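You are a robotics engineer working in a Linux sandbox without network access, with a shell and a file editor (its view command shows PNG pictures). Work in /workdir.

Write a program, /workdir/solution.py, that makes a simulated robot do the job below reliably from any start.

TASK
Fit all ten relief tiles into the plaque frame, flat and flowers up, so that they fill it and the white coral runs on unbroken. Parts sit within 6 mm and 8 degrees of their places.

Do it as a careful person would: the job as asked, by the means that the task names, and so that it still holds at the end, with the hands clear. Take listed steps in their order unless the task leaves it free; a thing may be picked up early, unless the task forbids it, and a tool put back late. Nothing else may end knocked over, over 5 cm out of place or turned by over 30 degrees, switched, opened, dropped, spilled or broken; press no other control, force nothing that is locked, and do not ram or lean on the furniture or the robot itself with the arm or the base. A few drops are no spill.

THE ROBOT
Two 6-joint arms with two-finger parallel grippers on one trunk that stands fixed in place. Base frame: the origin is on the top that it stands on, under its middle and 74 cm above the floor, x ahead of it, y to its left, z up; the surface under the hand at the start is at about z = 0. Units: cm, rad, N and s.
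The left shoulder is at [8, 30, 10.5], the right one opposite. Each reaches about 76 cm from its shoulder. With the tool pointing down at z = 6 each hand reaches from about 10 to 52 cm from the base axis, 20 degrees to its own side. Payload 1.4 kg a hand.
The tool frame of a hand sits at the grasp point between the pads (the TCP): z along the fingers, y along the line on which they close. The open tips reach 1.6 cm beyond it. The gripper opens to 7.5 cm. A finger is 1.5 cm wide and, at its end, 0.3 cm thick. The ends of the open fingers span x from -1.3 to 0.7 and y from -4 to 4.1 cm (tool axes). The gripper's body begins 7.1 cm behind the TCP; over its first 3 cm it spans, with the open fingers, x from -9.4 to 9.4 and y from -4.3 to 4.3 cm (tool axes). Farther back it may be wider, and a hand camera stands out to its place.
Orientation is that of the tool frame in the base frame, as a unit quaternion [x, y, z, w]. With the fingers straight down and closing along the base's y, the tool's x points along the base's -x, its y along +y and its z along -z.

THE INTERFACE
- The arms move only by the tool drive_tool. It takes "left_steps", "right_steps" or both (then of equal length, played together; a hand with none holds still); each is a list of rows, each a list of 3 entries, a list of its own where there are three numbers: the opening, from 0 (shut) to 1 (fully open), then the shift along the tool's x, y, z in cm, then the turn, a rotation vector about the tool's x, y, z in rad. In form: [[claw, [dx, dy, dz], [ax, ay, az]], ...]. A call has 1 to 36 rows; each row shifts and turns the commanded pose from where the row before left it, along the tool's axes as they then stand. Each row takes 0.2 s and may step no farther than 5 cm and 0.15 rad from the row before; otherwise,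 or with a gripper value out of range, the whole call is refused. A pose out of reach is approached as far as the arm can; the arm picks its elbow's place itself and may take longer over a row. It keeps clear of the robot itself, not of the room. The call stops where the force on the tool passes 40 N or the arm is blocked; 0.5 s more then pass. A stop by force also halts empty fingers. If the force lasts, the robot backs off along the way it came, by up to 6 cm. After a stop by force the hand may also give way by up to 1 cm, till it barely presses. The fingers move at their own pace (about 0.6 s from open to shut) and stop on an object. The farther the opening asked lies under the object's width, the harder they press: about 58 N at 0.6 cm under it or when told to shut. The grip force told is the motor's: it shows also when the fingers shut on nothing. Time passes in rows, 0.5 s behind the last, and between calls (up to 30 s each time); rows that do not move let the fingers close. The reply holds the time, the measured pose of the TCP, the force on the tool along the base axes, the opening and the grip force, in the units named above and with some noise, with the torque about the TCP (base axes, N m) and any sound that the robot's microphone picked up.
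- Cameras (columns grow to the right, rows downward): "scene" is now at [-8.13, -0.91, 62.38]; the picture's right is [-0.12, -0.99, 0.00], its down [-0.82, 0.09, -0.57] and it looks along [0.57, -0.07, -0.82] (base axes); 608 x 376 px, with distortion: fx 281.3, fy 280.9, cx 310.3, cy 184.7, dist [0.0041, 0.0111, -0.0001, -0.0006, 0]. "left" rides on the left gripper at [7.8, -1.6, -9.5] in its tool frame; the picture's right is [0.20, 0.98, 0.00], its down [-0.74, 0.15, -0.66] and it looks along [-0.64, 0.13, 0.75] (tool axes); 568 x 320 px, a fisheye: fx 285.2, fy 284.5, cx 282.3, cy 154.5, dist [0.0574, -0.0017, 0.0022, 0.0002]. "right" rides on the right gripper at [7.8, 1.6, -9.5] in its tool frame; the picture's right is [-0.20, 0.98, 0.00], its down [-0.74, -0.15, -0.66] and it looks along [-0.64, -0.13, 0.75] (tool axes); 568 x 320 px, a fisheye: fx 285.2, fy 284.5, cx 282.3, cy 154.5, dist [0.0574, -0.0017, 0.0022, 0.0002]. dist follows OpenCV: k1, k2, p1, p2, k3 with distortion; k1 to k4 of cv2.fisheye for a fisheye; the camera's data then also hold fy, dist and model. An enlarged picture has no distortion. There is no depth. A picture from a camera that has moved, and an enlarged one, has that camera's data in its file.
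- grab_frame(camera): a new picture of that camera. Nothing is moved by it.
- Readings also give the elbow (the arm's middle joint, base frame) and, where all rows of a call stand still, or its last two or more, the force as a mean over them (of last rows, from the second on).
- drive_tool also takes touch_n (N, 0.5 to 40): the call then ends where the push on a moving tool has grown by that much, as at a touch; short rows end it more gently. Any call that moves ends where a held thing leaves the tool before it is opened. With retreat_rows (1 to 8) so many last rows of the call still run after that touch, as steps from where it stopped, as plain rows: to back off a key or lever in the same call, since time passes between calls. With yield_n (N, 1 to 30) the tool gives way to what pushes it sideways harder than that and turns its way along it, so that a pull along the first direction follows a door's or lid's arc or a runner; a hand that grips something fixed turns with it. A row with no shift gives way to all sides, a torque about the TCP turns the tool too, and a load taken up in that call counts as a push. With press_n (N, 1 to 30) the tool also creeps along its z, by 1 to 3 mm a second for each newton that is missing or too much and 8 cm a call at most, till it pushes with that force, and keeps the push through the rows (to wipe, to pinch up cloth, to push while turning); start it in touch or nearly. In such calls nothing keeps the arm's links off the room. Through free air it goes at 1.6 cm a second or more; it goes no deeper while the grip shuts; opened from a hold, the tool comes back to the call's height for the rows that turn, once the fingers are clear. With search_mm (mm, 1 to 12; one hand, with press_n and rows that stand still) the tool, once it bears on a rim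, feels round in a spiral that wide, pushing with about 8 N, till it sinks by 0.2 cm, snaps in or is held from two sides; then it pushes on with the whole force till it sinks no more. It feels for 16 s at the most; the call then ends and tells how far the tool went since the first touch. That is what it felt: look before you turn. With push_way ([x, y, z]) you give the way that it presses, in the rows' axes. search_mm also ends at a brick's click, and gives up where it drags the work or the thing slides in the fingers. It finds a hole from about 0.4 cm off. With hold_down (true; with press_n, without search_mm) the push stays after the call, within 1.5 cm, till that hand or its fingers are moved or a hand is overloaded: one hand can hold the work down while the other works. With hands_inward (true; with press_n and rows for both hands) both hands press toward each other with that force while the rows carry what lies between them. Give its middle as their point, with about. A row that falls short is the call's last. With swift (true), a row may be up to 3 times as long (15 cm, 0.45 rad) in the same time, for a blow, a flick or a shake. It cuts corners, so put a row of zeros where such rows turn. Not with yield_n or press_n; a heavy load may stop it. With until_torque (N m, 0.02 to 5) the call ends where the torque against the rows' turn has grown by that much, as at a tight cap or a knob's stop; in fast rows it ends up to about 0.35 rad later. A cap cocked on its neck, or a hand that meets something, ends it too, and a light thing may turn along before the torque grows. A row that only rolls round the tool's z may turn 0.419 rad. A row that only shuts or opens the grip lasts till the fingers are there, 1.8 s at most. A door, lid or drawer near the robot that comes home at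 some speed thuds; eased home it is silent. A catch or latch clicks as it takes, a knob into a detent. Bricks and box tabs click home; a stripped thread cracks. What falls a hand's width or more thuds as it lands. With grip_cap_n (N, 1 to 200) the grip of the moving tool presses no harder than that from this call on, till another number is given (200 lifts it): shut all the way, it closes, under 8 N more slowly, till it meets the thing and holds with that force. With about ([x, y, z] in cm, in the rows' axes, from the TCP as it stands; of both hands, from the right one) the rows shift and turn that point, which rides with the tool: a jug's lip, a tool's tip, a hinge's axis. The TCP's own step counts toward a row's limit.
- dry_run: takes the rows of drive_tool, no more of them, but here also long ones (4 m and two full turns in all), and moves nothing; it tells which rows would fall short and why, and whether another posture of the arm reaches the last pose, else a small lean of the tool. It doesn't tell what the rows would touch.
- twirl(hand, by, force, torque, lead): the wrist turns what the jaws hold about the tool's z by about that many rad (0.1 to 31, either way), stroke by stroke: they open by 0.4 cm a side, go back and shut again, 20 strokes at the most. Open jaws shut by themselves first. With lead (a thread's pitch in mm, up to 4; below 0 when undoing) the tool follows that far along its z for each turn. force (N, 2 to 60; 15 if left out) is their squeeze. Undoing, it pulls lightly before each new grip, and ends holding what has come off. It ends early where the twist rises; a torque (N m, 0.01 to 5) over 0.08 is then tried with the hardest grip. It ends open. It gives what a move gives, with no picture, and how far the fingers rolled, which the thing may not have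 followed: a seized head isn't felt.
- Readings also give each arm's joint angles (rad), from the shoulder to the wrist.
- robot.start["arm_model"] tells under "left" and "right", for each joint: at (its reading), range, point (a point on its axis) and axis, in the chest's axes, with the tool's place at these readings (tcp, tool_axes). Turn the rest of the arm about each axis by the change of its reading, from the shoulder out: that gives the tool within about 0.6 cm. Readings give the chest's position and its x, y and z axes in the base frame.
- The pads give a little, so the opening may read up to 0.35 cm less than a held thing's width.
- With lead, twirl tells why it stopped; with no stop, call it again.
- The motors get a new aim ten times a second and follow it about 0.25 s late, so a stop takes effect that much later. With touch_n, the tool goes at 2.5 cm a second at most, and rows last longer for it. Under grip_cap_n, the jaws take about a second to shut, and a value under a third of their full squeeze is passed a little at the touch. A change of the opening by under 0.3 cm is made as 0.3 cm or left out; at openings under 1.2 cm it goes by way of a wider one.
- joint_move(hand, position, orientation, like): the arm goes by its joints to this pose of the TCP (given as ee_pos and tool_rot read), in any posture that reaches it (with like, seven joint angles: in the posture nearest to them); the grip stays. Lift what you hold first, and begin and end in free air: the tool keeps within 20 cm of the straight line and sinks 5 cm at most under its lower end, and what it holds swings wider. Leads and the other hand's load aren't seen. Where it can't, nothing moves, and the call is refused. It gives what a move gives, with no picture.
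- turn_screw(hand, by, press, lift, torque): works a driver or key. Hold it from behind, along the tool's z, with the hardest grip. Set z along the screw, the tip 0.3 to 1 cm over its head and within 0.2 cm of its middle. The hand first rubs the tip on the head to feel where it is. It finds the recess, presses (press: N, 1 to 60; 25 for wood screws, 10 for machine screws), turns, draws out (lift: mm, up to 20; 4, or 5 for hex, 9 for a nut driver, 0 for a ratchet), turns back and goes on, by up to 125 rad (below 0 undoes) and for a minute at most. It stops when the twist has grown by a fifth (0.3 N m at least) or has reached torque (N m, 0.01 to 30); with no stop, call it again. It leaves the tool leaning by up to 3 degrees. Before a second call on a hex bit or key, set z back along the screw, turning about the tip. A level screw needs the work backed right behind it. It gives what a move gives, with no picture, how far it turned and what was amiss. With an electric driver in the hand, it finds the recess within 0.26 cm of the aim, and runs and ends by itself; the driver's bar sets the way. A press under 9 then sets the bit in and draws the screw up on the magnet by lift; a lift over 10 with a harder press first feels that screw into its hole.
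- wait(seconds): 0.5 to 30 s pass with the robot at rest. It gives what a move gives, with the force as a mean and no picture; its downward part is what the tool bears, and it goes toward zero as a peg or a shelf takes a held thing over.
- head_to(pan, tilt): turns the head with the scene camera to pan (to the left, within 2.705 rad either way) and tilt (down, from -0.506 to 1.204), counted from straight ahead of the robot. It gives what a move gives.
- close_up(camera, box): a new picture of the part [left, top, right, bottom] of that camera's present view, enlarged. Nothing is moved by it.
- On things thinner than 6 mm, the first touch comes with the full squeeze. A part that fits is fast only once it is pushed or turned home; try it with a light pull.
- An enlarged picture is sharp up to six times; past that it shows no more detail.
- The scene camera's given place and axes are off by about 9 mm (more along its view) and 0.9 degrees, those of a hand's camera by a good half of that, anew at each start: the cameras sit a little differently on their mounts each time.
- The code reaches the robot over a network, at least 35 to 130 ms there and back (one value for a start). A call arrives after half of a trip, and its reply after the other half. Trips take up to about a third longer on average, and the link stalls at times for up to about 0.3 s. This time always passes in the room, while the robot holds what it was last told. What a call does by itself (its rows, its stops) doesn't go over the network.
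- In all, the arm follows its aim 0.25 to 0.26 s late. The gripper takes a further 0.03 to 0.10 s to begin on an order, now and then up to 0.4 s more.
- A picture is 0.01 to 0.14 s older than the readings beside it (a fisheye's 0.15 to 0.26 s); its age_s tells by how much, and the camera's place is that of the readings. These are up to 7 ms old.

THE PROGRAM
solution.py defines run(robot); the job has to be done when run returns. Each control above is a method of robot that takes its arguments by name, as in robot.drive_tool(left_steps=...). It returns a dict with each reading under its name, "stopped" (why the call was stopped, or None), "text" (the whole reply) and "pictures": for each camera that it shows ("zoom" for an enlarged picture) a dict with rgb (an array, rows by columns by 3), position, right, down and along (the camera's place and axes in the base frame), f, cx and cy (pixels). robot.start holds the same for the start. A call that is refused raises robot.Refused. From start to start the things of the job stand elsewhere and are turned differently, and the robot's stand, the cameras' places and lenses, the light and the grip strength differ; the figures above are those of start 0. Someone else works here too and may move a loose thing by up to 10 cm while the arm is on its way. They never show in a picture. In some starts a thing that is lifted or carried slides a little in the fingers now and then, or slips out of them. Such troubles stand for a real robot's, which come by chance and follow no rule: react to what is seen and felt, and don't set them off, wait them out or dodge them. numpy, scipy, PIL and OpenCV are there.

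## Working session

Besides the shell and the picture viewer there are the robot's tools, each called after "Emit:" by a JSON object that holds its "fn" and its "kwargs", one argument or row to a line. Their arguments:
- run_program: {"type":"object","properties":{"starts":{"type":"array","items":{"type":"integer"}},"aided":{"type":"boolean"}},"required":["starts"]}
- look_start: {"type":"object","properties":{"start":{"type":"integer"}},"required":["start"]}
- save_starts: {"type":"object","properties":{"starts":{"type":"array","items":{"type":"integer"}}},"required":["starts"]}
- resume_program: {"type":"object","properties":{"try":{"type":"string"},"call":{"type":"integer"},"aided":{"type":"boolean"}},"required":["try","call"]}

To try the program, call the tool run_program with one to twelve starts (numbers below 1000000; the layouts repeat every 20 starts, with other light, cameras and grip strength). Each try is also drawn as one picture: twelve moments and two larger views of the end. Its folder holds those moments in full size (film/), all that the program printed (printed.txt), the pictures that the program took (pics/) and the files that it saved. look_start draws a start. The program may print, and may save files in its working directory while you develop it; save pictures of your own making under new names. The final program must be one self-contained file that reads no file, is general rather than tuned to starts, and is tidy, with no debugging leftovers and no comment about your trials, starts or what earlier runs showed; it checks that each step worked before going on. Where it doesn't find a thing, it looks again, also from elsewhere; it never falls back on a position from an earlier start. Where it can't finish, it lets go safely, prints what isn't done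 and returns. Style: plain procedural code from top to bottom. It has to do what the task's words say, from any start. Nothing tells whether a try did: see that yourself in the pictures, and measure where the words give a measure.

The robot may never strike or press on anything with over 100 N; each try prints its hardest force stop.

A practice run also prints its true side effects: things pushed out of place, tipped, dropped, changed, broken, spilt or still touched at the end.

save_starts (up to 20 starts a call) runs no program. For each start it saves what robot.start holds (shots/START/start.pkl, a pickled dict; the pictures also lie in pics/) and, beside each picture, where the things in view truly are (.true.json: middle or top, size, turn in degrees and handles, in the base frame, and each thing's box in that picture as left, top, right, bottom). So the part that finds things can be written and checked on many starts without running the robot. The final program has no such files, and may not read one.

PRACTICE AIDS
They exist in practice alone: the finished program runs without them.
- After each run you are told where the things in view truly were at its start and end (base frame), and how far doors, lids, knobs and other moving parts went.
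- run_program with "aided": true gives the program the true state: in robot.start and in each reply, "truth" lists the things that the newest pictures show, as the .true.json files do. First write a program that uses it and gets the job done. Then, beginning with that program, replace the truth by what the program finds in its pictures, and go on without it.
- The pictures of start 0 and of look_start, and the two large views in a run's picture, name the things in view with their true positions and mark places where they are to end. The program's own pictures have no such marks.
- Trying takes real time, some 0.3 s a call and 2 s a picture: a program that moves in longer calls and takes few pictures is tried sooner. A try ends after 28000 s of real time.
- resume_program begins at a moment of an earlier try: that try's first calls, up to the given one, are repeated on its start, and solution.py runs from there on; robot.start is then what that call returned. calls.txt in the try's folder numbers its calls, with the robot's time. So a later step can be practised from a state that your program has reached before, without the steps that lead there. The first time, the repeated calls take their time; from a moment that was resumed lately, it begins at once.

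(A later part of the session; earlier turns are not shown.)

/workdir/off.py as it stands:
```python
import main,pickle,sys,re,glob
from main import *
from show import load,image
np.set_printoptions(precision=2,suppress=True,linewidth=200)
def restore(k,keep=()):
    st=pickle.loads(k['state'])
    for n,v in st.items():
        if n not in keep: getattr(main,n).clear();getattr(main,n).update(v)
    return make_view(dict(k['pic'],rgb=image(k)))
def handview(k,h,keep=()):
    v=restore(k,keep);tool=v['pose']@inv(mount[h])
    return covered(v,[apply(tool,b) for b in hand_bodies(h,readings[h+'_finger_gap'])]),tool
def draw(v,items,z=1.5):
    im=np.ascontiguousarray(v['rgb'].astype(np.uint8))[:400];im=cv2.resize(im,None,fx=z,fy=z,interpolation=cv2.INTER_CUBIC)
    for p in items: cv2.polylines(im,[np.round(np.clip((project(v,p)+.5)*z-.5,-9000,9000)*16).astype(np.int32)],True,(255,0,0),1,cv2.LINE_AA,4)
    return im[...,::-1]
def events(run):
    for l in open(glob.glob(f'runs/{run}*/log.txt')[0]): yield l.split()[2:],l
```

```bash
cd /workdir && L=runs/016_start11/log.txt; n=$(grep -n "choose 5" $L | head -1 | cut -d: -f1); sed -n "$n,+75p" $L | cut -c1-200
```

```text
 206.6 c156 choose 5 ['left', 'right'] 0 cost 0.10 left lean 0 q [-1.07  0.75  1.2   1.18 -0.01  1.55] None tile [ 24.14 -11.43   0.53   0.79  37.4 ]
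 210.5 c159     refit 5 p54 0.61 [ 0.58  0.59 -1.82 -0.67  1.1  -0.2 ]
 210.5 c159   sight 5 p54 share 0.61/2 [ 24.72 -10.84  -1.29   2.08  37.2 ] in tips [-1.7   1.01  9.88] F [-1.8, 4.2, -1.3] 61
 210.5 c159 choose 5 ['left'] 0 cost 0.10 left lean 0 q [-1.04  0.76  1.27  1.11 -0.04  1.52] None tile [ 24.72 -10.84  -1.29   2.08  37.2 ]
 215.2 c162     steer 3 err [ 0.28 -0.14 -0.21  0.18 -0.76  0.36] trail [ 0.9  -0.38 -1.08  0.01 -2.04 -0.01]
 215.2 c164     refit 5 p55 0.66 [-0.33 -0.26  1.07 -0.3   1.03 -0.26]
 215.2 c164   sight 5 p55 share 0.66/2 [ 24.39 -11.1   -0.22   3.13  36.96] in tips [-0.53 -0.37  2.56] F [1.7, -0.9, 14.1] 61
 217.7 c166     steer 2 err [-0.32  0.31  0.27  0.52  1.01 -0.04] trail [ 0.19  0.06 -0.07 -0.13 -0.28  0.22]
 217.7 c168     refit 5 p56 0.67 [-0.05 -0.03  0.19  0.44 -0.48 -0.25]
 217.7 c168   sight 5 p56 share 0.67/2 [ 24.34 -11.13  -0.03   2.5   36.71] in tips [-0.49  0.45  2.95] F [3.3, -3.6, 0.5] 61
 218.9 c169     steer 1 err [ 0.01 -0.01 -0.03  0.21  0.23 -0.13] trail [ 0.2   0.05 -0.11  0.09 -0.05  0.09]
 218.9 c171     refit 5 p57 0.67 [ 0.11 -0.01 -0.11 -0.14 -0.33 -0.05]
 218.9 c171   sight 5 p57 share 0.67/2 [ 24.45 -11.14  -0.14   2.27  36.65] in tips [-0.81 -0.08  3.52] F [2.5, -3.9, 0.1] 61
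 220.8 c172     steer 1 err [ 0.22 -0.15 -1.8   0.89 -1.08 -0.32] trail [ 0.42 -0.1  -1.9   0.98 -1.13 -0.24]
 220.8 c174     refit 5 p58 0.68 [-0.23  0.15 -0.47  0.65  0.64 -0.1 ]
 222.3 c175   STOP left stopped in row 4 (left hand): the force on the tool passed its limit at 50 N (the readings [-0.46  0.04  4.5  -0.05  0.04  0.01] [-1.05  0.81  1.23  1.12 -0.02  1.51]
 222.3 c175 PRINT Tile 5: stopped in row 4 (left hand): the force on the tool passed its limit at 50 N (the readings are from after the stop); the commanded pose is now the measured one.
 224.5 c176 choose 5 ['left', 'right'] 0 cost 0.09 left lean 0 q [-1.05  0.77  1.23  1.16 -0.04  1.51] None tile [ 24.22 -11.    -0.61   2.66  36.58]
 225.8 c179     refit 5 p59 0.69 [ 0.34 -0.21 -0.32 -0.8  -1.17  0.2 ]
 225.8 c179   sight 5 p59 share 0.69/2 [ 24.56 -11.21  -0.93   1.93  36.74] in tips [-1.1  -0.38  7.45] F [0.3, -0.3, 0.9] 67
 225.8 c179 choose 5 ['left'] 0 cost 0.10 left lean 0 q [-1.05  0.76  1.25  1.12 -0.03  1.52] None tile [ 24.56 -11.21  -0.93   1.93  36.74]
 227.8 c180     steer 1 err [ 0.04 -0.   -0.06  0.23  0.04  0.14] trail [ 0.17 -0.2   0.7  -0.48 -0.25  0.27]
 227.8 c182     refit 5 p60 0.66 [0.02 0.14 0.89 0.09 0.68 0.15]
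 227.8 c182   sight 5 p60 share 0.66/2 [ 24.58 -11.07  -0.04   2.44  36.91] in tips [-0.78  0.06  2.59] F [1.6, -1.3, 3.9] 67
 229.1 c183     steer 1 err [-0.09  0.13  0.13 -0.19  0.36 -0.17] trail [ 0.08 -0.06  0.83 -0.66  0.1   0.1 ]
 229.1 c185     refit 5 p61 0.67 [-0.    0.04 -0.09  0.43 -0.64  0.25]
 229.1 c185   sight 5 p61 share 0.67/2 [ 24.58 -11.03  -0.14   1.66  37.16] in tips [-0.69  0.17  3.36] F [0.1, -0.9, 0.2] 67
 231.0 c186     steer 1 err [ 0.24 -0.18 -1.69  0.9  -1.06  0.08] trail [ 0.32 -0.24 -0.86  0.25 -0.96  0.18]
 231.0 c188     refit 5 p62 0.67 [-0.39  0.07 -0.54  0.66  0.41 -0.4 ]
 232.4 c189   STOP left stopped in row 3 (left hand): the force on the tool passed its limit at 52 N (the readings [-0.24  0.23  3.52 -0.04  0.03  0.  ] [-1.06  0.78  1.23  1.13 -0.01  1.53]
 232.4 c189 PRINT Tile 5: stopped in row 3 (left hand): the force on the tool passed its limit at 52 N (the readings are from after the stop); the commanded pose is now the measured one.
 234.7 c190 choose 5 ['left', 'right'] 0 cost 0.09 left lean 0 q [-1.06  0.77  1.23  1.16 -0.03  1.52] None tile [ 24.19 -10.97  -0.68   1.89  36.78]
 235.9 c193     refit 5 p63 0.71 [ 0.22 -0.17 -0.22 -1.22 -0.55  0.48]
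 235.9 c193   sight 5 p63 share 0.71/2 [ 24.41 -11.14  -0.9    1.88  37.22] in tips [-0.9  -0.29  7.46] F [0.2, -0.5, 1.2] 67
 235.9 c193 choose 5 ['left'] 0 cost 0.10 left lean 0 q [-1.05  0.75  1.27  1.11 -0.03  1.53] None tile [ 24.41 -11.14  -0.9    1.88  37.22]
 238.0 c194     steer 1 err [ 0.04 -0.02 -0.02 -0.23  0.18  0.04] trail [ 0.1  -0.22  0.68 -0.97 -0.1   0.28]
 238.0 c196     refit 5 p64 0.65 [-0.02  0.07  0.84  0.23  0.76  0.12]
 238.0 c196   sight 5 p64 share 0.65/2 [ 24.39 -11.07  -0.06   2.37  37.36] in tips [-0.68 -0.02  2.57] F [0.0, 0.1, 3.4] 67
 239.3 c197     steer 1 err [-0.07  0.07  0.27  0.08  0.61 -0.09] trail [ 0.03 -0.15  0.94 -0.89  0.51  0.21]
 239.3 c199     refit 5 p65 0.66 [ 0.03  0.07 -0.03  0.4  -0.94  0.24]
 239.3 c199   sight 5 p65 share 0.66/2 [ 24.43 -11.    -0.09   1.34  37.6 ] in tips [-0.73  0.13  3.22] F [-2.9, 3.5, -1.3] 67
 240.9 c200     steer 1 err [ 0.25 -0.04 -1.74  0.94 -1.28 -0.06] trail [ 0.28 -0.2  -0.8   0.06 -0.77  0.15]
 240.9 c202     refit 5 p66 0.66 [-0.38  0.09 -0.51  0.64  0.62 -0.26]
 242.4 c203   STOP left stopped in row 4 (left hand): the force on the tool passed its limit at 50 N (the readings [-0.17  0.05  3.37 -0.04  0.02  0.  ] [-1.06  0.77  1.25  1.13 -0.02  1.54]
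 242.4 c203 PRINT Tile 5: stopped in row 4 (left hand): the force on the tool passed its limit at 50 N (the readings are from after the stop); the commanded pose is now the measured one.
 244.7 c204 choose 5 ['left', 'right'] 0 cost 0.09 left lean 0 q [-1.06  0.76  1.24  1.15 -0.03  1.54] None tile [ 24.05 -10.9   -0.6    1.77  37.36]
 245.9 c207     refit 5 p67 0.70 [ 0.32 -0.19 -0.26 -1.08 -0.6   0.12]
 245.9 c207   sight 5 p67 share 0.70/2 [ 24.37 -11.09  -0.85   1.64  37.45] in tips [-1.08 -0.3   7.33] F [-2.9, 5.5, -1.0] 67
 245.9 c207 choose 5 ['left'] 0 cost 0.10 left lean 0 q [-1.05  0.75  1.27  1.12 -0.03  1.53] None tile [ 24.37 -11.09  -0.85   1.64  37.45]
 248.0 c208     steer 1 err [-0.   -0.07 -0.12  0.04  0.16 -0.1 ] trail [ 0.13 -0.15  0.74 -0.9  -0.26  0.16]
 248.0 c210     refit 5 p68 0.65 [0.04 0.05 0.82 0.01 1.25 0.25]
 248.0 c210   sight 5 p68 share 0.65/2 [ 24.41 -11.04  -0.04   2.68  37.73] in tips [-0.71 -0.06  2.71] F [-0.3, 0.1, 1.5] 67
 249.3 c211     steer 1 err [-0.09 -0.    0.08 -0.37  0.26 -0.05] trail [ 0.04 -0.16  0.82 -1.27 -0.01  0.13]
 249.3 c213     refit 5 p69 0.67 [-0.11  0.05 -0.11  0.6  -1.64  0.1 ]
 249.3 c213   sight 5 p69 share 0.67/2 [ 24.3  -10.99  -0.14   0.95  37.81] in tips [-0.57  0.08  3.46] F [-2.4, 3.7, -0.7] 67
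 251.1 c214     steer 1 err [ 0.24 -0.33 -1.61  1.12 -1.16  0.16] trail [ 0.28 -0.48 -0.79 -0.15 -1.17  0.27]
 251.1 c216     refit 5 p70 0.66 [-0.39  0.05 -0.64  0.49  1.26 -0.41]
 252.6 c217   STOP left stopped in row 3 (left hand): the force on the tool passed its limit at 51 N (the readings [-0.13  0.6   3.52 -0.03  0.02  0.  ] [-1.07  0.78  1.24  1.12 -0.01  1.55]
 252.6 c217 PRINT Tile 5: stopped in row 3 (left hand): the force on the tool passed its limit at 51 N (the readings are from after the stop); the commanded pose is now the measured one.
 254.8 c218 choose 5 ['left', 'right'] 0 cost 0.09 left lean 0 q [-1.06  0.76  1.25  1.15 -0.03  1.54] None tile [ 23.92 -10.94  -0.78   2.05  37.43]
 256.1 c221     refit 5 p71 0.70 [ 0.38 -0.2  -0.03 -0.95 -1.1   0.24]
 256.1 c221   sight 5 p71 share 0.70/2 [ 24.3  -11.14  -0.81   1.37  37.63] in tips [-1.22 -0.49  7.16] F [0.0, 0.4, 1.0] 67
 256.1 c221 choose 5 ['left'] 0 cost 0.10 left lean 0 q [-1.06  0.75  1.27  1.12 -0.02  1.54] None tile [ 24.3  -11.14  -0.81   1.37  37.63]
 258.3 c222     steer 1 err [-0.01  0.05  0.06  0.08 -0.09  0.08] trail [ 0.27 -0.12  0.85 -0.82 -0.35  0.27]
 258.3 c224     refit 5 p72 0.67 [-0.04  0.12  0.79  0.37  0.55  0.21]
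 258.3 c224   sight 5 p72 share 0.67/2 [ 24.26 -11.02  -0.03   1.62  37.85] in tips [-0.66  0.14  2.56] F [-2.8, 3.5, 1.0] 67
 259.6 c225     steer 1 err [-0.13 -0.02  0.18 -0.17  0.07 -0.17] trail [ 0.15 -0.14  1.03 -0.98 -0.29  0.11]
 259.6 c227     refit 5 p73 0.67 [ 0.05  0.06 -0.05 -0.18 -0.13  0.12]
 259.6 c227   sight 5 p73 share 0.67/2 [ 24.31 -10.96  -0.07   1.59  37.97] in tips [-0.64  0.02  3.26] F [-1.7, 1.7, -1.7] 67
 261.5 c228     steer 1 err [ 0.22 -0.08 -1.78  1.09 -0.64 -0.06] trail [ 0.37 -0.21 -0.75  0.11 -0.92  0.05]
 261.5 c230     refit 5 p74 0.67 [-0.35 -0.01 -0.49  0.48 -0.25 -0.31]
 263.0 c231   STOP left stopped in row 4 (left hand): the force on the tool passed its limit at 52 N (the readings [-0.4   0.28  3.27 -0.04  0.04  0.01] [-1.07  0.76  1.26  1.12 -0.    1.55]
 263.0 c231 PRINT Tile 5: stopped in row 4 (left hand): the force on the tool passed its limit at 52 N (the readings are from after the stop); the commanded pose is now the measured one.
 265.2 c232 choose 5 ['left', 'right'] 0 cost 0.09 left lean 0 q [-1.06  0.75  1.26  1.14 -0.02  1.55] None tile [ 23.96 -10.97  -0.56   1.16  37.66]
 266.4 c235     refit 5 p75 0.71 [ 0.16 -0.12 -0.24 -0.91 -0.08  0.48]
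 266.4 c235   sight 5 p75 share 0.71/2 [ 24.12 -11.08  -0.8    1.62  38.13] in tips [-0.78 -0.19  7.33] F [1.8, -3.9, 1.3] 67
```

```bash
cd /workdir && cat crop.py show.py | head -50; grep -n "tip " runs/016_start11/log.txt | grep -v sight | head; python3 show.py 016_start11 54 57 58 62
```

```text
import sys,cv2,numpy as np
from show import load,image
K=load(sys.argv[1]);x0,y0,x1,y1=map(int,sys.argv[2].split(','));n=int(sys.argv[3]);ims=[];z=1850/n/(x1-x0)
for a in sys.argv[4:]:
    k=K[int(a.rstrip('n'))-1];M=np.array([[z,0,-x0*z],[0,z,-y0*z]]);im=cv2.warpAffine(image(k)[...,::-1],M,(int(z*(x1-x0)),int(z*(y1-y0))),flags=cv2.INTER_CUBIC)
    if not a.endswith('n'):
        for p in k['draw'][-1:]: cv2.polylines(im,[np.round(np.clip((p-(x0,y0))*z,-9000,9000)*16).astype(np.int32)],True,(0,0,255),1,cv2.LINE_AA,4)
    cv2.putText(im,a,(5,18),0,.6,(255,255,255),2);ims.append(im)
while len(ims)%n: ims.append(ims[0]*0)
cv2.imwrite('pics/a.png',np.vstack([np.hstack(ims[i:i+n]) for i in range(0,len(ims),n)]))
import sys,pickle,cv2,numpy as np,glob
def load(run): return pickle.load(open(glob.glob(f'runs/{run}*/keep.pkl')[0] if '/' not in run else run,'rb'))
def image(k): return cv2.imdecode(k['jpg'],1)
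if __name__=='__main__':
    K=load(sys.argv[1]);z=float(sys.argv[2]);ims=[]
    for a in sys.argv[3:]:
        k=K[int(a.rstrip('n'))-1];im=image(k)[:600,:,::-1];im=cv2.resize(im,None,fx=z,fy=z,interpolation=cv2.INTER_CUBIC)
        if not a.endswith('n'):
            for p in k['draw']: cv2.polylines(im,[np.round(np.clip((p+.5)*z-.5,-9000,9000)*16).astype(np.int32)],True,(0,0,255),1,cv2.LINE_AA,4)
        cv2.putText(im,a,(5,18),0,.6,(255,255,255),2);c=np.zeros((int(600*z)+1,int(852*z)+1,3),np.uint8);c[:im.shape[0],:im.shape[1]]=im;ims.append(c)
    n=max(1,int(1850/ims[0].shape[1]));n=min(n,len(ims))
    while len(ims)%n: ims.append(ims[0]*0)
    cv2.imwrite('pics/a.png',np.vstack([np.hstack(ims[i:i+n]) for i in range(0,len(ims),n)]))
5:  19.8 c10 tip left [ 0.21 -0.06  1.17]
10:  45.8 c20 tip right [ 0.72 -0.13  1.37]Traceback (most recent call last):
  File "/workdir/show.py", line 7, in <module>
    k=K[int(a.rstrip('n'))-1];im=image(k)[:600,:,::-1];im=cv2.resize(im,None,fx=z,fy=z,interpolation=cv2.INTER_CUBIC)
                                                          ~~~~~~~~~~^^^^^^^^^^^^^^^^^^^^^^^^^^^^^^^^^^^^^^^^^^^^^^^^^
cv2.error: OpenCV(4.12.0) /io/opencv/modules/core/src/alloc.cpp:73: error: (-4:Insufficient memory) Failed to allocate 4471977600 bytes in function 'OutOfMemoryError'
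```

View /workdir/pics/a.png

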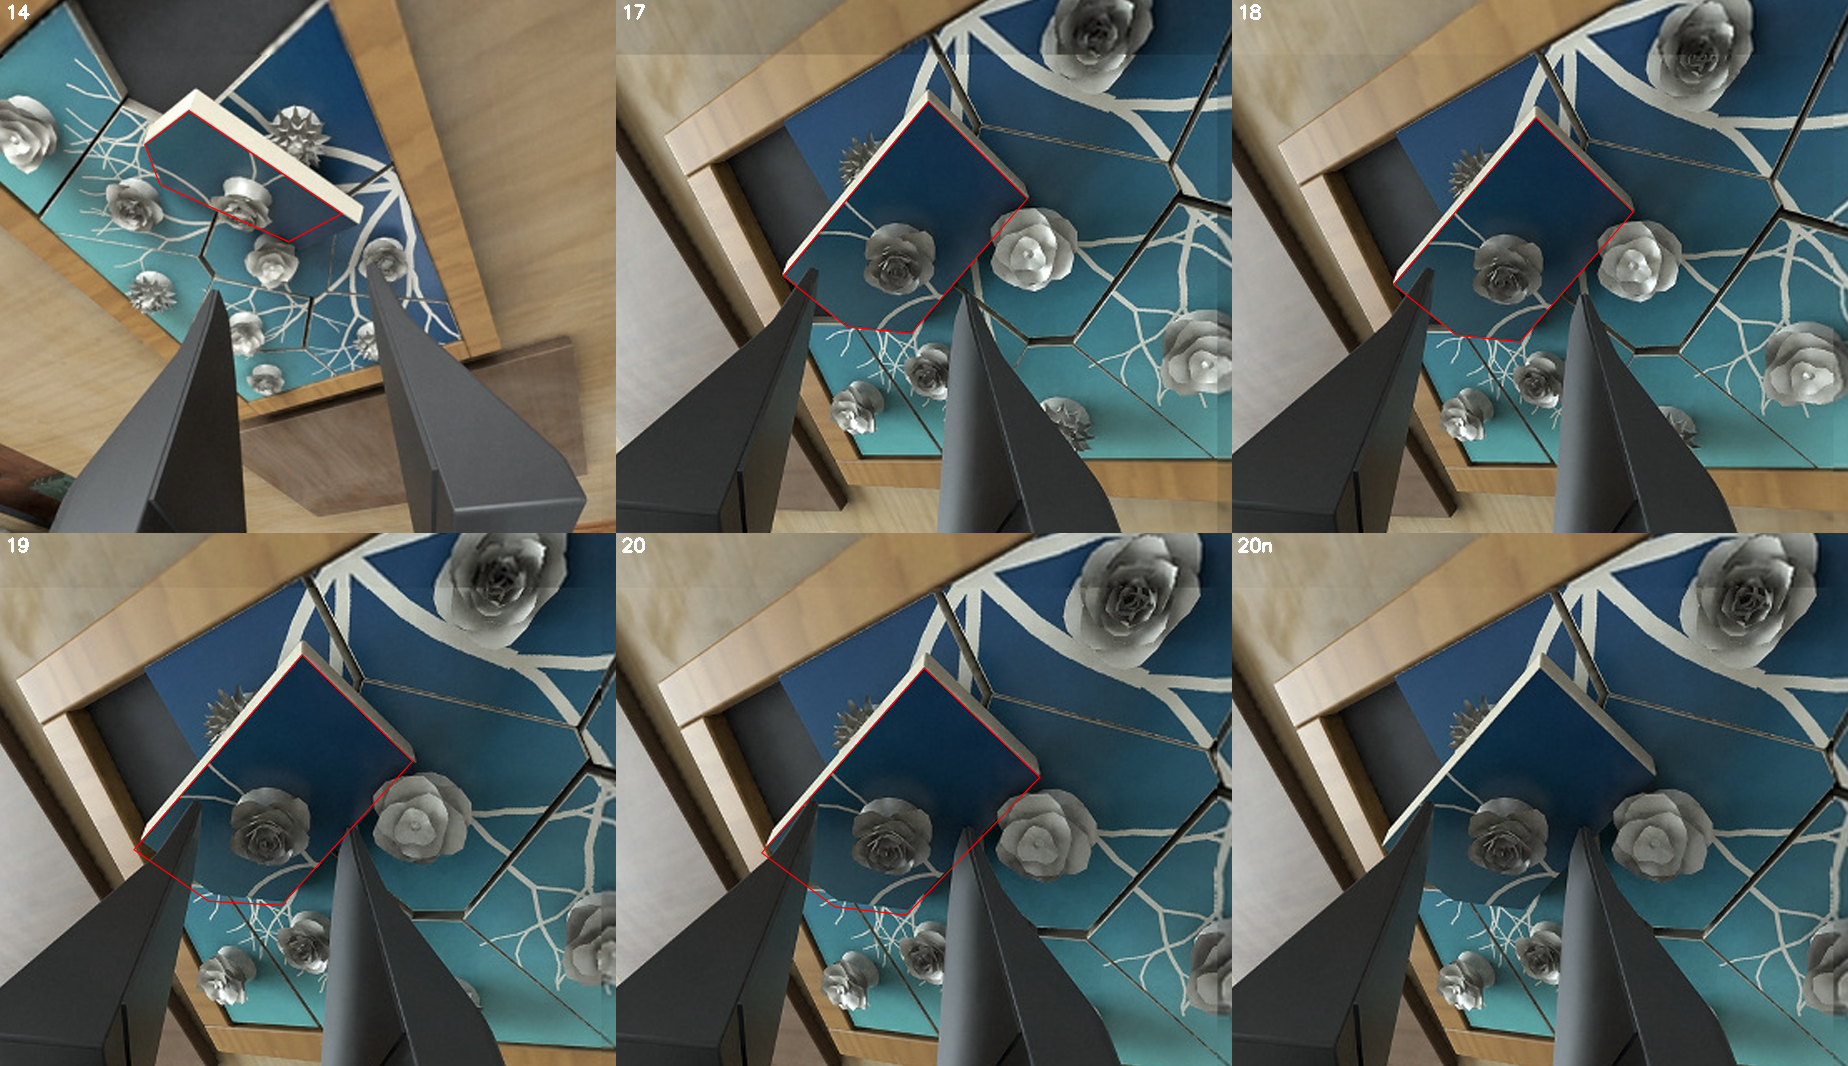

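```bash
cd /workdir && python3 crop.py 016_start11 150,130,710,560 3 54 55 57 58 58n 62
```

```text
(no output)
```

View /workdir/pics/a.png

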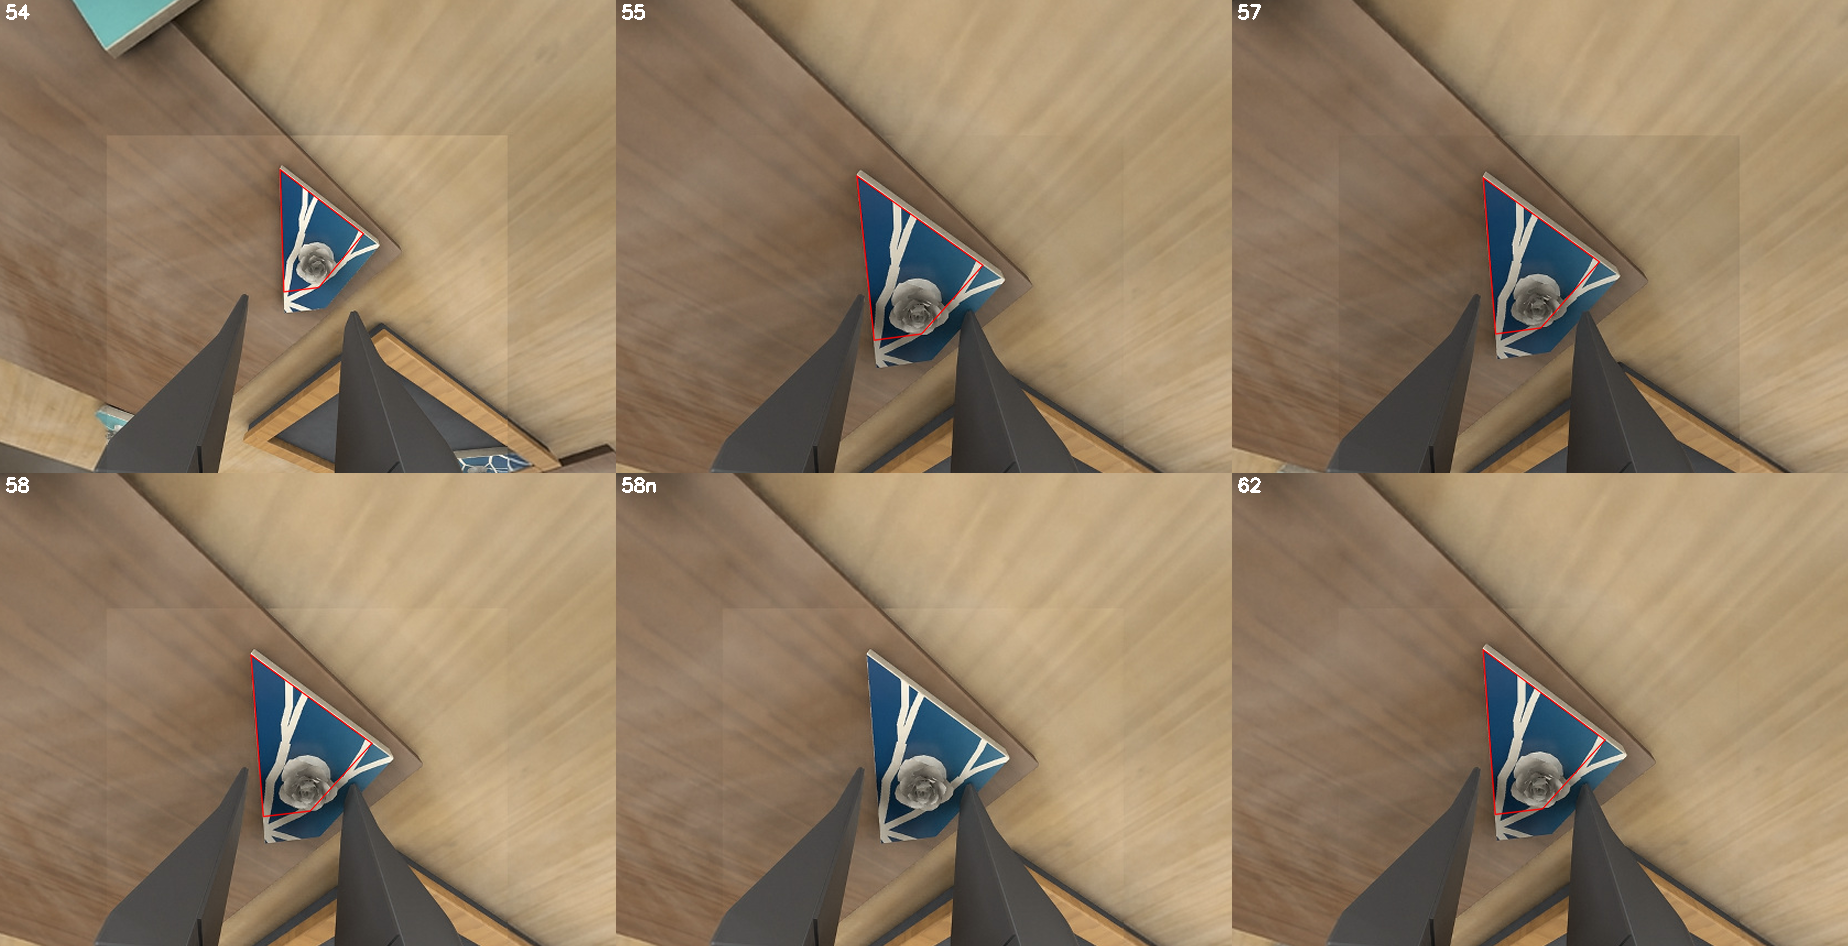

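```bash
cd /workdir && grep -n "identify" runs/016_start11/log.txt | cut -c1-140 | head -20; cat rp2.py | head -30; for r in 016_start6 016_start11 016_start12 016_start13; do echo $r; grep "refit" runs/$r/log.txt | awk '{s[$4]=s[$4]" "$6} END{for(k in s) print k":"s[k]}' | sort | cut -c1-230; done
```

```text
12:  54.6 c30   identify p12 [ 34.09 -34.85] 0.90 9 [ 35.68 -36.31  -0.83   6.3   51.12]
13:  54.6 c31   identify p13 [ 18.7  -26.36] 0.97 6 [ 19.22 -27.3   -0.23  18.98 -24.57]
14:  54.6 c32   identify p14 [ 34.72 -20.81] 0.87 7 [  35.82  -21.43   -0.44    0.21 -134.69]
15:  54.6 c33   identify p15 [ 54.08 -13.97] 0.98 8 [ 56.19 -14.62  -0.55  11.72  -5.52]
16:  54.6 c34   identify p16 [ 23.44 -11.08] 0.76 5 [ 24.14 -11.43   0.53   0.79  37.4 ]
17:  54.6 c35   identify p17 [54.19 31.76] 0.91 4 [ 55.9   32.51  -0.21   7.35 -88.19]
18:  54.6 c36   identify p18 [24.96 34.09] 0.96 1 [  25.61   34.53    0.24    0.85 -114.36]
19:  54.6 c37   identify p19 [37.28 39.29] 0.91 2 [ 38.84  40.52  -0.66   0.97 -65.46]
20:  54.6 c38   identify p20 [27.54 50.97] 0.88 0 [28.49 52.1  -0.61  0.09 -6.98]
21:  54.6 c39   identify p21 [38.29 55.53] 0.96 3 [40.01 57.03 -0.78  7.71  5.91]
25:  75.7 c43   identify p22 [25.61 34.53] 0.99 1 [  24.24   34.05    2.3     1.43 -114.18]
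76: 130.4 c93   identify p36 [ 35.82 -21.43] 0.88 7 [  33.76  -21.56    1.6     2.81 -133.98]
93: 177.1 c120   identify p42 [13.62 10.33] 0.91 7 [ 13.29  11.31   1.25   1.27 -90.04]
258: 320.1 c286   identify p89 [55.9  32.51] 0.84 4 [ 55.05  32.27   1.92   8.01 -88.31]
446: 548.9 c490   identify p143 [28.49 52.1 ] 0.83 0 [27.13 51.89  2.17  0.79 -7.06]
496: 598.0 c537   identify p157 [ 35.68 -36.31] 0.95 9 [ 33.46 -35.47   1.5    8.77  52.4 ]
547: 661.8 c586   identify p171 [ 19.22 -27.3 ] 0.98 6 [ 17.31 -27.31   1.72  16.25 -22.85]
629: 750.5 c674   identify p194 [40.01 57.03] 0.96 3 [38.89 56.88  1.8   7.41  5.86]
703: 809.7 c724   identify p209 [ 23.43 -10.79] 0.65 5 [ 24.3  -12.25  -0.89   2.59  38.68]
708: 812.4 c727   identify p210 [ 24.3  -12.25] 0.63 5 [ 24.23 -11.91   0.09   0.69  39.5 ]
from dbg import *
import sys,time
cv2.setNumThreads(1)
run=sys.argv[1];K=load(run);tmax=float(sys.argv[2]);out=[]
hands={};held={}
for w,l in events(run):
    if w and w[0]=='plaque' and float(l.split()[0])<tmax: hands[int(w[1][1:])]=w[2]
    if w and w[0]=='held': held[int(w[2][1:])]=int(w[1])
fp=main.fit_plaque;log=[]
def g(*a):
    r=fp(*a);log.append(r);return r
main.fit_plaque=g
mine={};pl={}
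for i,h in hands.items():
    k=K[i-1]
    if h=='scene': continue
    v,tool=handview(k,h);plaque.update(pl)
    for t in seated:
        if t in mine: seated[t]=mine[t]
    if i in held: t=held[i];w=pnp(k,v,t);v=covered(v,[slab(t,w),apply(w,FLOWER)])
    log.clear();t0=time.time()
    try: follow_plaque(v,h)
    except Trouble: print('TROUBLE',i)
    b=max(log,key=first);wrong=max([r[0] for r in log if distance(r[1],b[1],10)>1.2]+[0])
    old=pickle.loads(K[min(i,len(K)-1)]['state'])['plaque'][h];d=0
    if i in held: d=norm((inv(old)@w-inv(plaque[h])@w)[:2,3])
    mine=dict(seated);pl[h]=plaque.get(h,plaque['scene'])
    out.append((i,b[0],wrong,len(log),time.time()-t0,d,np.mean([x[1] for x in b[2].values()]) if b[2] else np.nan))
R=np.array(out);np.set_printoptions(suppress=True)
print(run,len(R),'fits',R[:,3].sum(),'time',R[:,4].mean().round(2),'share pct',np.percentile(R[:,1],[0,5,25,50,75]).round(2),'wrong',np.percentile(R[:,2],[90,97,100]).round(2),'tiles',np.nanpercentile(R[:,6],[0,2,5,25,50]).round(2))
016_start6
0: 0.03 0.85 0.83 0.83 0.82
1: 0.27 0.96 0.93
2: 0.15 0.89 0.83 0.87 0.86
3: 0.01 0.96 0.91 0.94 0.94 0.74 0.05 0.93 0.90 0.92
4: 0.05 0.85 0.92 0.88 0.91 0.88 0.91 0.87 0.23 0.90 0.86 0.23 0.91 0.91 0.85
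5: 0.73 0.80 0.77
6: 0.19 0.90 0.87
7: 0.08 0.86 0.85 0.88 0.09 0.83 0.86 0.81
8: 0.17 0.97 0.97 0.97 0.16 0.95 0.97
9: 0.00 0.89 0.88 0.83 0.85 0.14 0.81 0.85 0.78
016_start11
0: 0.23 0.88 0.83 0.82 0.83
1: 0.19 0.97 0.95
2: 0.92 0.93 0.92
3: 0.49 0.94 0.95 0.95 0.95
4: 0.53 0.83 0.82 0.91 0.94 0.90 0.85
5: 0.61 0.66 0.67 0.67 0.68 0.69 0.66 0.67 0.67 0.71 0.65 0.66 0.66 0.70 0.65 0.67 0.66 0.70 0.67 0.67 0.67 0.71 0.65 0.67 0.66 0.71 0.65 0.67 0.67 0.65 0.70 0.65 0.66 0.67 0.37 0.58 0.60 0.59 0.67 0.66 0.68 0.67 0.38 0.56 0.83 0.
6: 0.16 0.97 0.86 0.97 0.96 0.92 0.87
7: 0.11 0.89 0.86 0.88 0.37 0.89 0.86
8: 0.62 0.95 0.95 0.85 0.85 0.96 0.97 0.95
9: 0.40 0.91 0.81
016_start12
0: 0.23 0.82 0.83 0.64
1: 0.53 0.91 0.95 0.92 0.95
2: 0.89 0.88 0.91 0.81
3: 0.21 0.89 0.93 0.81 0.95 0.96 0.92 0.90
4: 0.39 0.85 0.89 0.84 0.86 0.84
5: 0.16 0.80 0.79 0.77
6: 0.96 0.92 0.89
7: 0.34 0.85 0.82 0.83 0.84 0.10 0.82 0.79
8: 0.95 0.96 0.92 0.93 0.94 0.15 0.82 0.93 0.95
9: 0.43 0.86 0.80 0.79 0.81
016_start13
0: 0.26 0.88 0.89 0.88
1: 0.99 0.95 0.88 0.92
2: 0.92 0.87 0.87
3: 0.10 0.95 0.91 0.93 0.91 0.97 0.95 0.95 0.96 0.94 0.94 0.97 0.97 0.96 0.92 0.95 0.05 0.85 0.75 0.75 0.72
4: 0.91 0.91 0.91 0.89 0.87
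5: 0.27 0.85 0.92 0.92
6: 0.98 0.92 0.90
7: 0.88 0.89 0.83 0.88 0.15 0.87 0.89 0.83
8: 0.22 0.96 0.91 0.84 0.93 0.97 0.98 0.98 0.90
9: 0.89 0.88 0.84 0.86 0.88 0.89 0.93 0.88 0.83
```

```bash
cd /workdir && cat dbg.py; ls runs; L=runs/016_start11/log.txt; n=$(grep -n "choose 5" $L | tail -12 | head -1 | cut -d: -f1); sed -n "$n,\$p" $L | grep -v "steer\|plaque" | cut -c1-170 | sed -n 1,70p
```

```text
from off import *
def pnp(k,v,t,j=0):
    Km=np.array([[v['f'],0,v['centre'][0]],[0,v['f'],v['centre'][1]],[0,0,1]])
    _,r,p=cv2.solvePnP(SHAPES[t],k['draw'][j],Km,None,flags=cv2.SOLVEPNP_SQPNP);return v['pose']@pose(r.ravel(),p.ravel())
def dots(k,v,items,size=(900,600),box=None):
    """items: (where, edges)"""
    P=[project(v,apply(w,e[:,:3])) for w,e in items];A=np.concatenate(P);A=A[(A>0).all(1)&(A<np.array(v['hidden'].shape[::-1])).all(1)]
    lo,hi=(A.min(0)-6,A.max(0)+6) if box is None else (np.array(box[:2]),np.array(box[2:]));z=min(np.array(size)/(hi-lo))
    im=cv2.warpAffine(image(k)[...,::-1],np.array([[z,0,-lo[0]*z],[0,z,-lo[1]*z]]),size,flags=cv2.INTER_CUBIC)
    for (w,e),p in zip(items,P):
        q,n,s=find_edges(v,w,e,2);m=np.sum((q-p)*n,1)
        for a,b,c,d in zip(p,q,s,m):
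            col=(0,0,0) if not c else (0,255,0) if abs(d)<.5 else (0,0,255)
            cv2.circle(im,tuple(np.round((a-lo)*z*16).astype(int).tolist()),20,col,-1,cv2.LINE_AA,4)
            if c: cv2.line(im,tuple(np.round((a-lo)*z*16).astype(int).tolist()),tuple(np.round((b-lo)*z*16).astype(int).tolist()),col,1,cv2.LINE_AA,4)
    cv2.putText(im,str(k['id']),(5,20),0,.7,(255,255,255),2)
    return im
def sheet(ims,n=2):
    while len(ims)%n: ims.append(ims[0]*0)
    cv2.imwrite('pics/a.png',np.vstack([np.hstack(ims[i:i+n]) for i in range(0,len(ims),n)]))
002_start1
003_start0
004_start0
005_start1
005_start14
005_start18
005_start2
005_start3
005_start4
005_start5
005_start9
006_start3
007_start10
007_start2
007_start7
007_start8
008_start0
008_start7
009_start1
009_start2
010_start1
010_start2
010_start3
010_start4
011_start3
012_start3
013_start3
014_start3
015_start3
016_start11
016_start12
016_start13
016_start6
 275.4 c246 choose 5 ['left', 'right'] 0 cost 0.09 left lean 0 q [-1.07  0.75  1.26  1.15 -0.02  1.56] None tile [ 23.73 -10.85  -0.64   1.55  38.27]
 276.6 c249     refit 5 p79 0.71 [ 0.2  -0.15 -0.23 -1.2  -0.64  0.79]
 276.6 c249   sight 5 p79 share 0.71/2 [ 23.93 -11.01  -0.87   1.42  39.04] in tips [-0.85 -0.16  7.48] F [0.4, -0.8, 1.6] 67
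 276.6 c249 choose 5 ['left'] 0 cost 0.10 left lean 0 q [-1.06  0.73  1.3   1.1  -0.02  1.57] None tile [ 23.93 -11.01  -0.87   1.42  39.04]
 278.7 c252     refit 5 p80 0.65 [ 0.09  0.13  0.87 -0.05  1.05  0.24]
 278.7 c252   sight 5 p80 share 0.65/2 [ 24.02 -10.88  -0.     2.27  39.31] in tips [-0.73  0.01  2.54] F [0.4, 0.4, 1.7] 67
 280.0 c255     refit 5 p81 0.67 [-0.1  -0.02 -0.06  0.36 -0.68  0.14]
 280.0 c255   sight 5 p81 share 0.67/2 [ 23.92 -10.89  -0.07   1.5   39.45] in tips [-0.55  0.08  3.1 ] F [0.0, 0.8, -1.4] 67
 281.2 c258     refit 5 p82 0.67 [-0.21 -0.07 -0.11  0.1  -0.51 -0.27]
 281.2 c258   sight 5 p82 share 0.67/2 [ 23.71 -10.96  -0.18   1.03  39.17] in tips [-0.56  0.05  3.64] F [-1.2, 2.8, -0.7] 67
 283.1 c261     refit 5 p83 0.65 [-0.12  0.17 -0.59  0.87  1.02 -0.17]
 284.6 c262   STOP left stopped in row 3 (left hand): the force on the tool passed its limit at 49 N (the readings [-0.19  0.49  3.47 -0.03  0.01  0.01] [-1.07  0.76  1.2
 284.6 c262 PRINT Tile 5: stopped in row 3 (left hand): the force on the tool passed its limit at 49 N (the readings are from after the stop); the commanded pose is now t
 286.8 c263 choose 5 ['left', 'right'] 0 cost 0.09 left lean 0 q [-1.07  0.75  1.27  1.14 -0.03  1.57] None tile [ 23.58 -10.79  -0.77   1.8   39.03]
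 288.0 c266     refit 5 p84 0.70 [ 0.28 -0.18 -0.09 -1.4  -0.73  0.14]
 288.0 c266   sight 5 p84 share 0.70/2 [ 23.87 -10.97  -0.85   1.61  39.13] in tips [-1.02 -0.25  7.22] F [-0.3, 0.1, 1.2] 67
 288.0 c266 choose 5 ['left'] 0 cost 0.10 left lean 0 q [-1.06  0.73  1.3   1.1  -0.03  1.57] None tile [ 23.87 -10.97  -0.85   1.61  39.13]
 290.1 c269     refit 5 p85 0.65 [0.07 0.02 0.86 0.13 0.73 0.24]
 290.1 c269   sight 5 p85 share 0.65/2 [ 23.94 -10.95   0.     2.09  39.4 ] in tips [-0.72 -0.16  2.58] F [-0.4, 1.6, 0.8] 67
 291.4 c272     refit 5 p86 0.66 [-0.05  0.08 -0.16  0.44 -0.55  0.17]
 291.4 c272   sight 5 p86 share 0.66/2 [ 23.88 -10.87  -0.16   1.39  39.57] in tips [-0.53  0.19  3.47] F [-1.4, 3.3, -0.7] 67
 293.2 c275     refit 5 p87 0.67 [-0.45  0.08 -0.54  0.54  0.69 -0.4 ]
 294.7 c276   STOP left stopped in row 3 (left hand): the force on the tool passed its limit at 50 N (the readings [ 0.12  0.31  3.51 -0.04  0.02  0.01] [-1.07  0.75  1.2
 294.7 c276 PRINT Tile 5: stopped in row 3 (left hand): the force on the tool passed its limit at 50 N (the readings are from after the stop); the commanded pose is now t
 296.9 c277 choose 4 ['left', 'right'] 0 cost 1.60 left lean -15 q [-0.1   0.95  0.93  1.28  0.23 -1.98] None tile [ 55.9   32.51  -0.21   7.35 -88.19]
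 308.6 c282 choose 4 ['left', 'right'] 137 cost 1.31 left lean 26 q [ 0.05  0.8   1.14  0.88 -0.01 -0.02] [  13.5   10.5    1.3    0.  -120. ] tile [ 55.9   32.51  -0.21 
 320.1 c286     refit 4 p89 0.53 [-0.39 -0.4   1.09 -8.77  0.92 -2.24]
 320.1 c286   identify p89 [55.9  32.51] 0.84 4 [ 55.05  32.27   1.92   8.01 -88.31]
 320.1 c286   sight 4 p89 share 0.84/18 [ 55.05  32.27   1.92   8.01 -88.31] in tips [ 2.67 -0.46  5.21] F [-4.5, -0.2, -1.4] 184
 320.1 c286 choose 4 ['left'] 137 cost 1.33 left lean 26 q [ 0.05  0.76  1.12  0.95 -0.   -0.02] [  13.5   10.5    1.3    0.  -120. ] tile [ 55.05  32.27   1.92   8.01 -8
 322.2 c289     refit 4 p90 0.83 [ 0.01  0.16 -0.01 -0.1   0.05  0.15]
 322.2 c289   sight 4 p90 share 0.83/2 [ 55.06  32.43   1.91   8.07 -88.16] in tips [ 0.64 -0.01  3.41] F [-4.7, -0.5, -1.1] 184
 324.1 c292     refit 4 p91 0.82 [ 0.06  0.07 -0.   -0.07 -0.05  0.14]
 329.8 c296   held 4 p92 share 0.73/1 moved [ 0.19  0.03  0.17  0.03 -0.11  0.05] gap 2.73 24.6 F [-0.3, 0.1, -3.3]
 334.9 c299   held 4 p93 share 0.90/1 moved [ 0.03 -0.01 -0.03 -0.03  0.32  0.11] gap 2.73 24.8 F [0.5, -1.6, -0.1]
 339.1 c301   STOP left stopped in row 9 (left hand): the force on the tool changed by as much as was asked; the c [-0.28  0.4   1.22  0.03  0.01 -0.01] [-1.34 -0.39  2.5
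 340.4 c302   STOP left stopped in row 3 (left hand): the force on the tool changed by as much as was asked; the c [-0.12  0.39  3.97  0.03  0.01 -0.  ] [-1.34 -0.32  2.6
 343.4 c304 SETDOWN
 343.4 c306     refit 4 p94 0.91 [-0.05 -0.03  0.1  -1.91 -0.52 -0.66]
 343.4 c306   sight 4 p94 share 0.91/2 [  13.32   10.92    1.57    0.05 -120.76] in tips [1.42 0.11 3.23] F [-0.1, 0.6, 0.5] 184
 345.2 c307 choose 4 ['left', 'right'] 0 cost 0.06 left lean 0 q [-1.23 -0.04  2.25  0.94 -0.   -0.18] None tile [  13.32   10.92    1.57    0.05 -120.76]
 348.4 c310     refit 4 p95 0.94 [-0.41 -0.04 -0.02  0.93  1.1   0.38]
 348.4 c310   sight 4 p95 share 0.94/2 [  12.9    10.88    1.55    1.5  -120.39] in tips [-1.08 -0.38  7.82] F [-1.0, 2.2, -1.1] 195
 348.4 c310 choose 4 ['left'] 0 cost 0.09 left lean 0 q [-1.24 -0.02  2.23  0.95 -0.01 -0.16] None tile [  12.9    10.88    1.55    1.5  -120.39]
 350.5 c313     refit 4 p96 0.90 [ 0.04 -0.13 -0.01 -0.18 -0.06 -0.05]
 350.5 c313   sight 4 p96 share 0.90/2 [  12.95   10.75    1.53    1.34 -120.44] in tips [-1.16  0.2   3.41] F [-0.7, 0.8, -0.1] 195
 352.4 c316     refit 4 p97 0.85 [ 0.02 -0.05 -0.01 -0.05 -0.01 -0.03]
 358.3 c320   held 4 p98 share 0.86/1 moved [-0.03  0.02 -0.02 -0.14 -0.03  0.78] gap 2.69 24.2 F [-0.5, -0.9, -2.7]
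 358.3 c320 seat 4 left [-0.44  0.52  1.52  1.12 -0.02 -0.41]
 361.3 c323   held 4 p99 share 0.85/1 moved [-0.03  0.    0.04 -0.34 -0.28 -0.18] gap 2.69 24.0 F [-3.4, 1.2, -2.5]
 361.3 c323     lie 4 off [0.15 0.06 0.13] z 4.92..5.09 entry [ 0.45 -0.2  -0.22] clear 0.02 of 0.27
 364.0 c327   held 4 p100 share 0.86/1 moved [-0.01 -0.    0.01  0.15  0.    0.11] gap 2.69 24.3 F [3.2, -0.6, 0.3]
 364.0 c327     lie 4 off [ 0.36 -0.27 -0.49] z 2.92..2.96 entry [ 0.45 -0.21 -0.22] clear 0.18 of 0.29
 366.5 c331   held 4 p101 share 0.86/1 moved [-0.   -0.    0.    0.1   0.06  0.06] gap 2.69 24.7 F [-3.6, 2.1, -1.1]
 366.5 c331     lie 4 off [ 0.49 -0.25 -0.29] z 1.18..1.22 entry [ 0.45 -0.22 -0.25] clear 0.29 of 0.29
 369.8 c332     press 0.08
 369.8 c334   held 4 p102 share 0.86/1 moved [ 0.   -0.   -0.   -0.01 -0.03  0.01] gap 2.69 24.0 F [-2.5, 1.0, -1.1]
 369.8 c334     lie 4 off [ 0.48 -0.39 -0.29] z 0.39..0.45 entry [ 0.45 -0.22 -0.19] clear 0.17 of 0.30
 371.3 c335     press 0
 371.3 c337   held 4 p103 share 0.86/1 moved [ 0.    0.   -0.   -0.01  0.08  0.02] gap 2.69 24.8 F [0.2, -0.7, 1.4]
 371.3 c337     lie 4 off [ 0.19 -0.1  -0.13] z 0.16..0.17 entry [ 0.45 -0.22 -0.19] clear 0.17 of 0.30
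 372.7 c338     press 0
 372.7 c340   held 4 p104 share 0.86/1 moved [ 0.01  0.    0.   -0.03  0.39  0.13] gap 2.69 24.0 F [-0.1, -1.3, 3.6]
 372.7 c340     lie 4 off [-0.   -0.01 -0.04] z 0.12..0.17 entry [ 0.45 -0.22 -0.23] clear 0.09 of 0.30
 376.4 c344     lie 4 off [ 0.01  0.   -0.01] z 0.12..0.16 entry [ 0.45 -0.22 -0.21] clear 0.08 of 0.30
 376.4 c344     lie 4 off [ 0.06  0.07 -0.01] z -0.01..0.02 entry [ 0.45 -0.22 -0.21] clear 0.01 of 0.30
 376.4 c344   home left 4 p105 share 0.88/1 True
 376.4 c344     lie 4 off [ 0.01  0.   -0.01] z 0.12..0.16 entry [ 0.45 -0.22 -0.21] clear 0.08 of 0.30
 376.4 c344   judge left 4 p105 share 0.88/1 OK
 376.4 c344 SEATED 4 1:[-0.02 -0.08 -0.37] 7:[-0.03 -0.01 -0.21] 4:[0.04 0.04 0.25]
```

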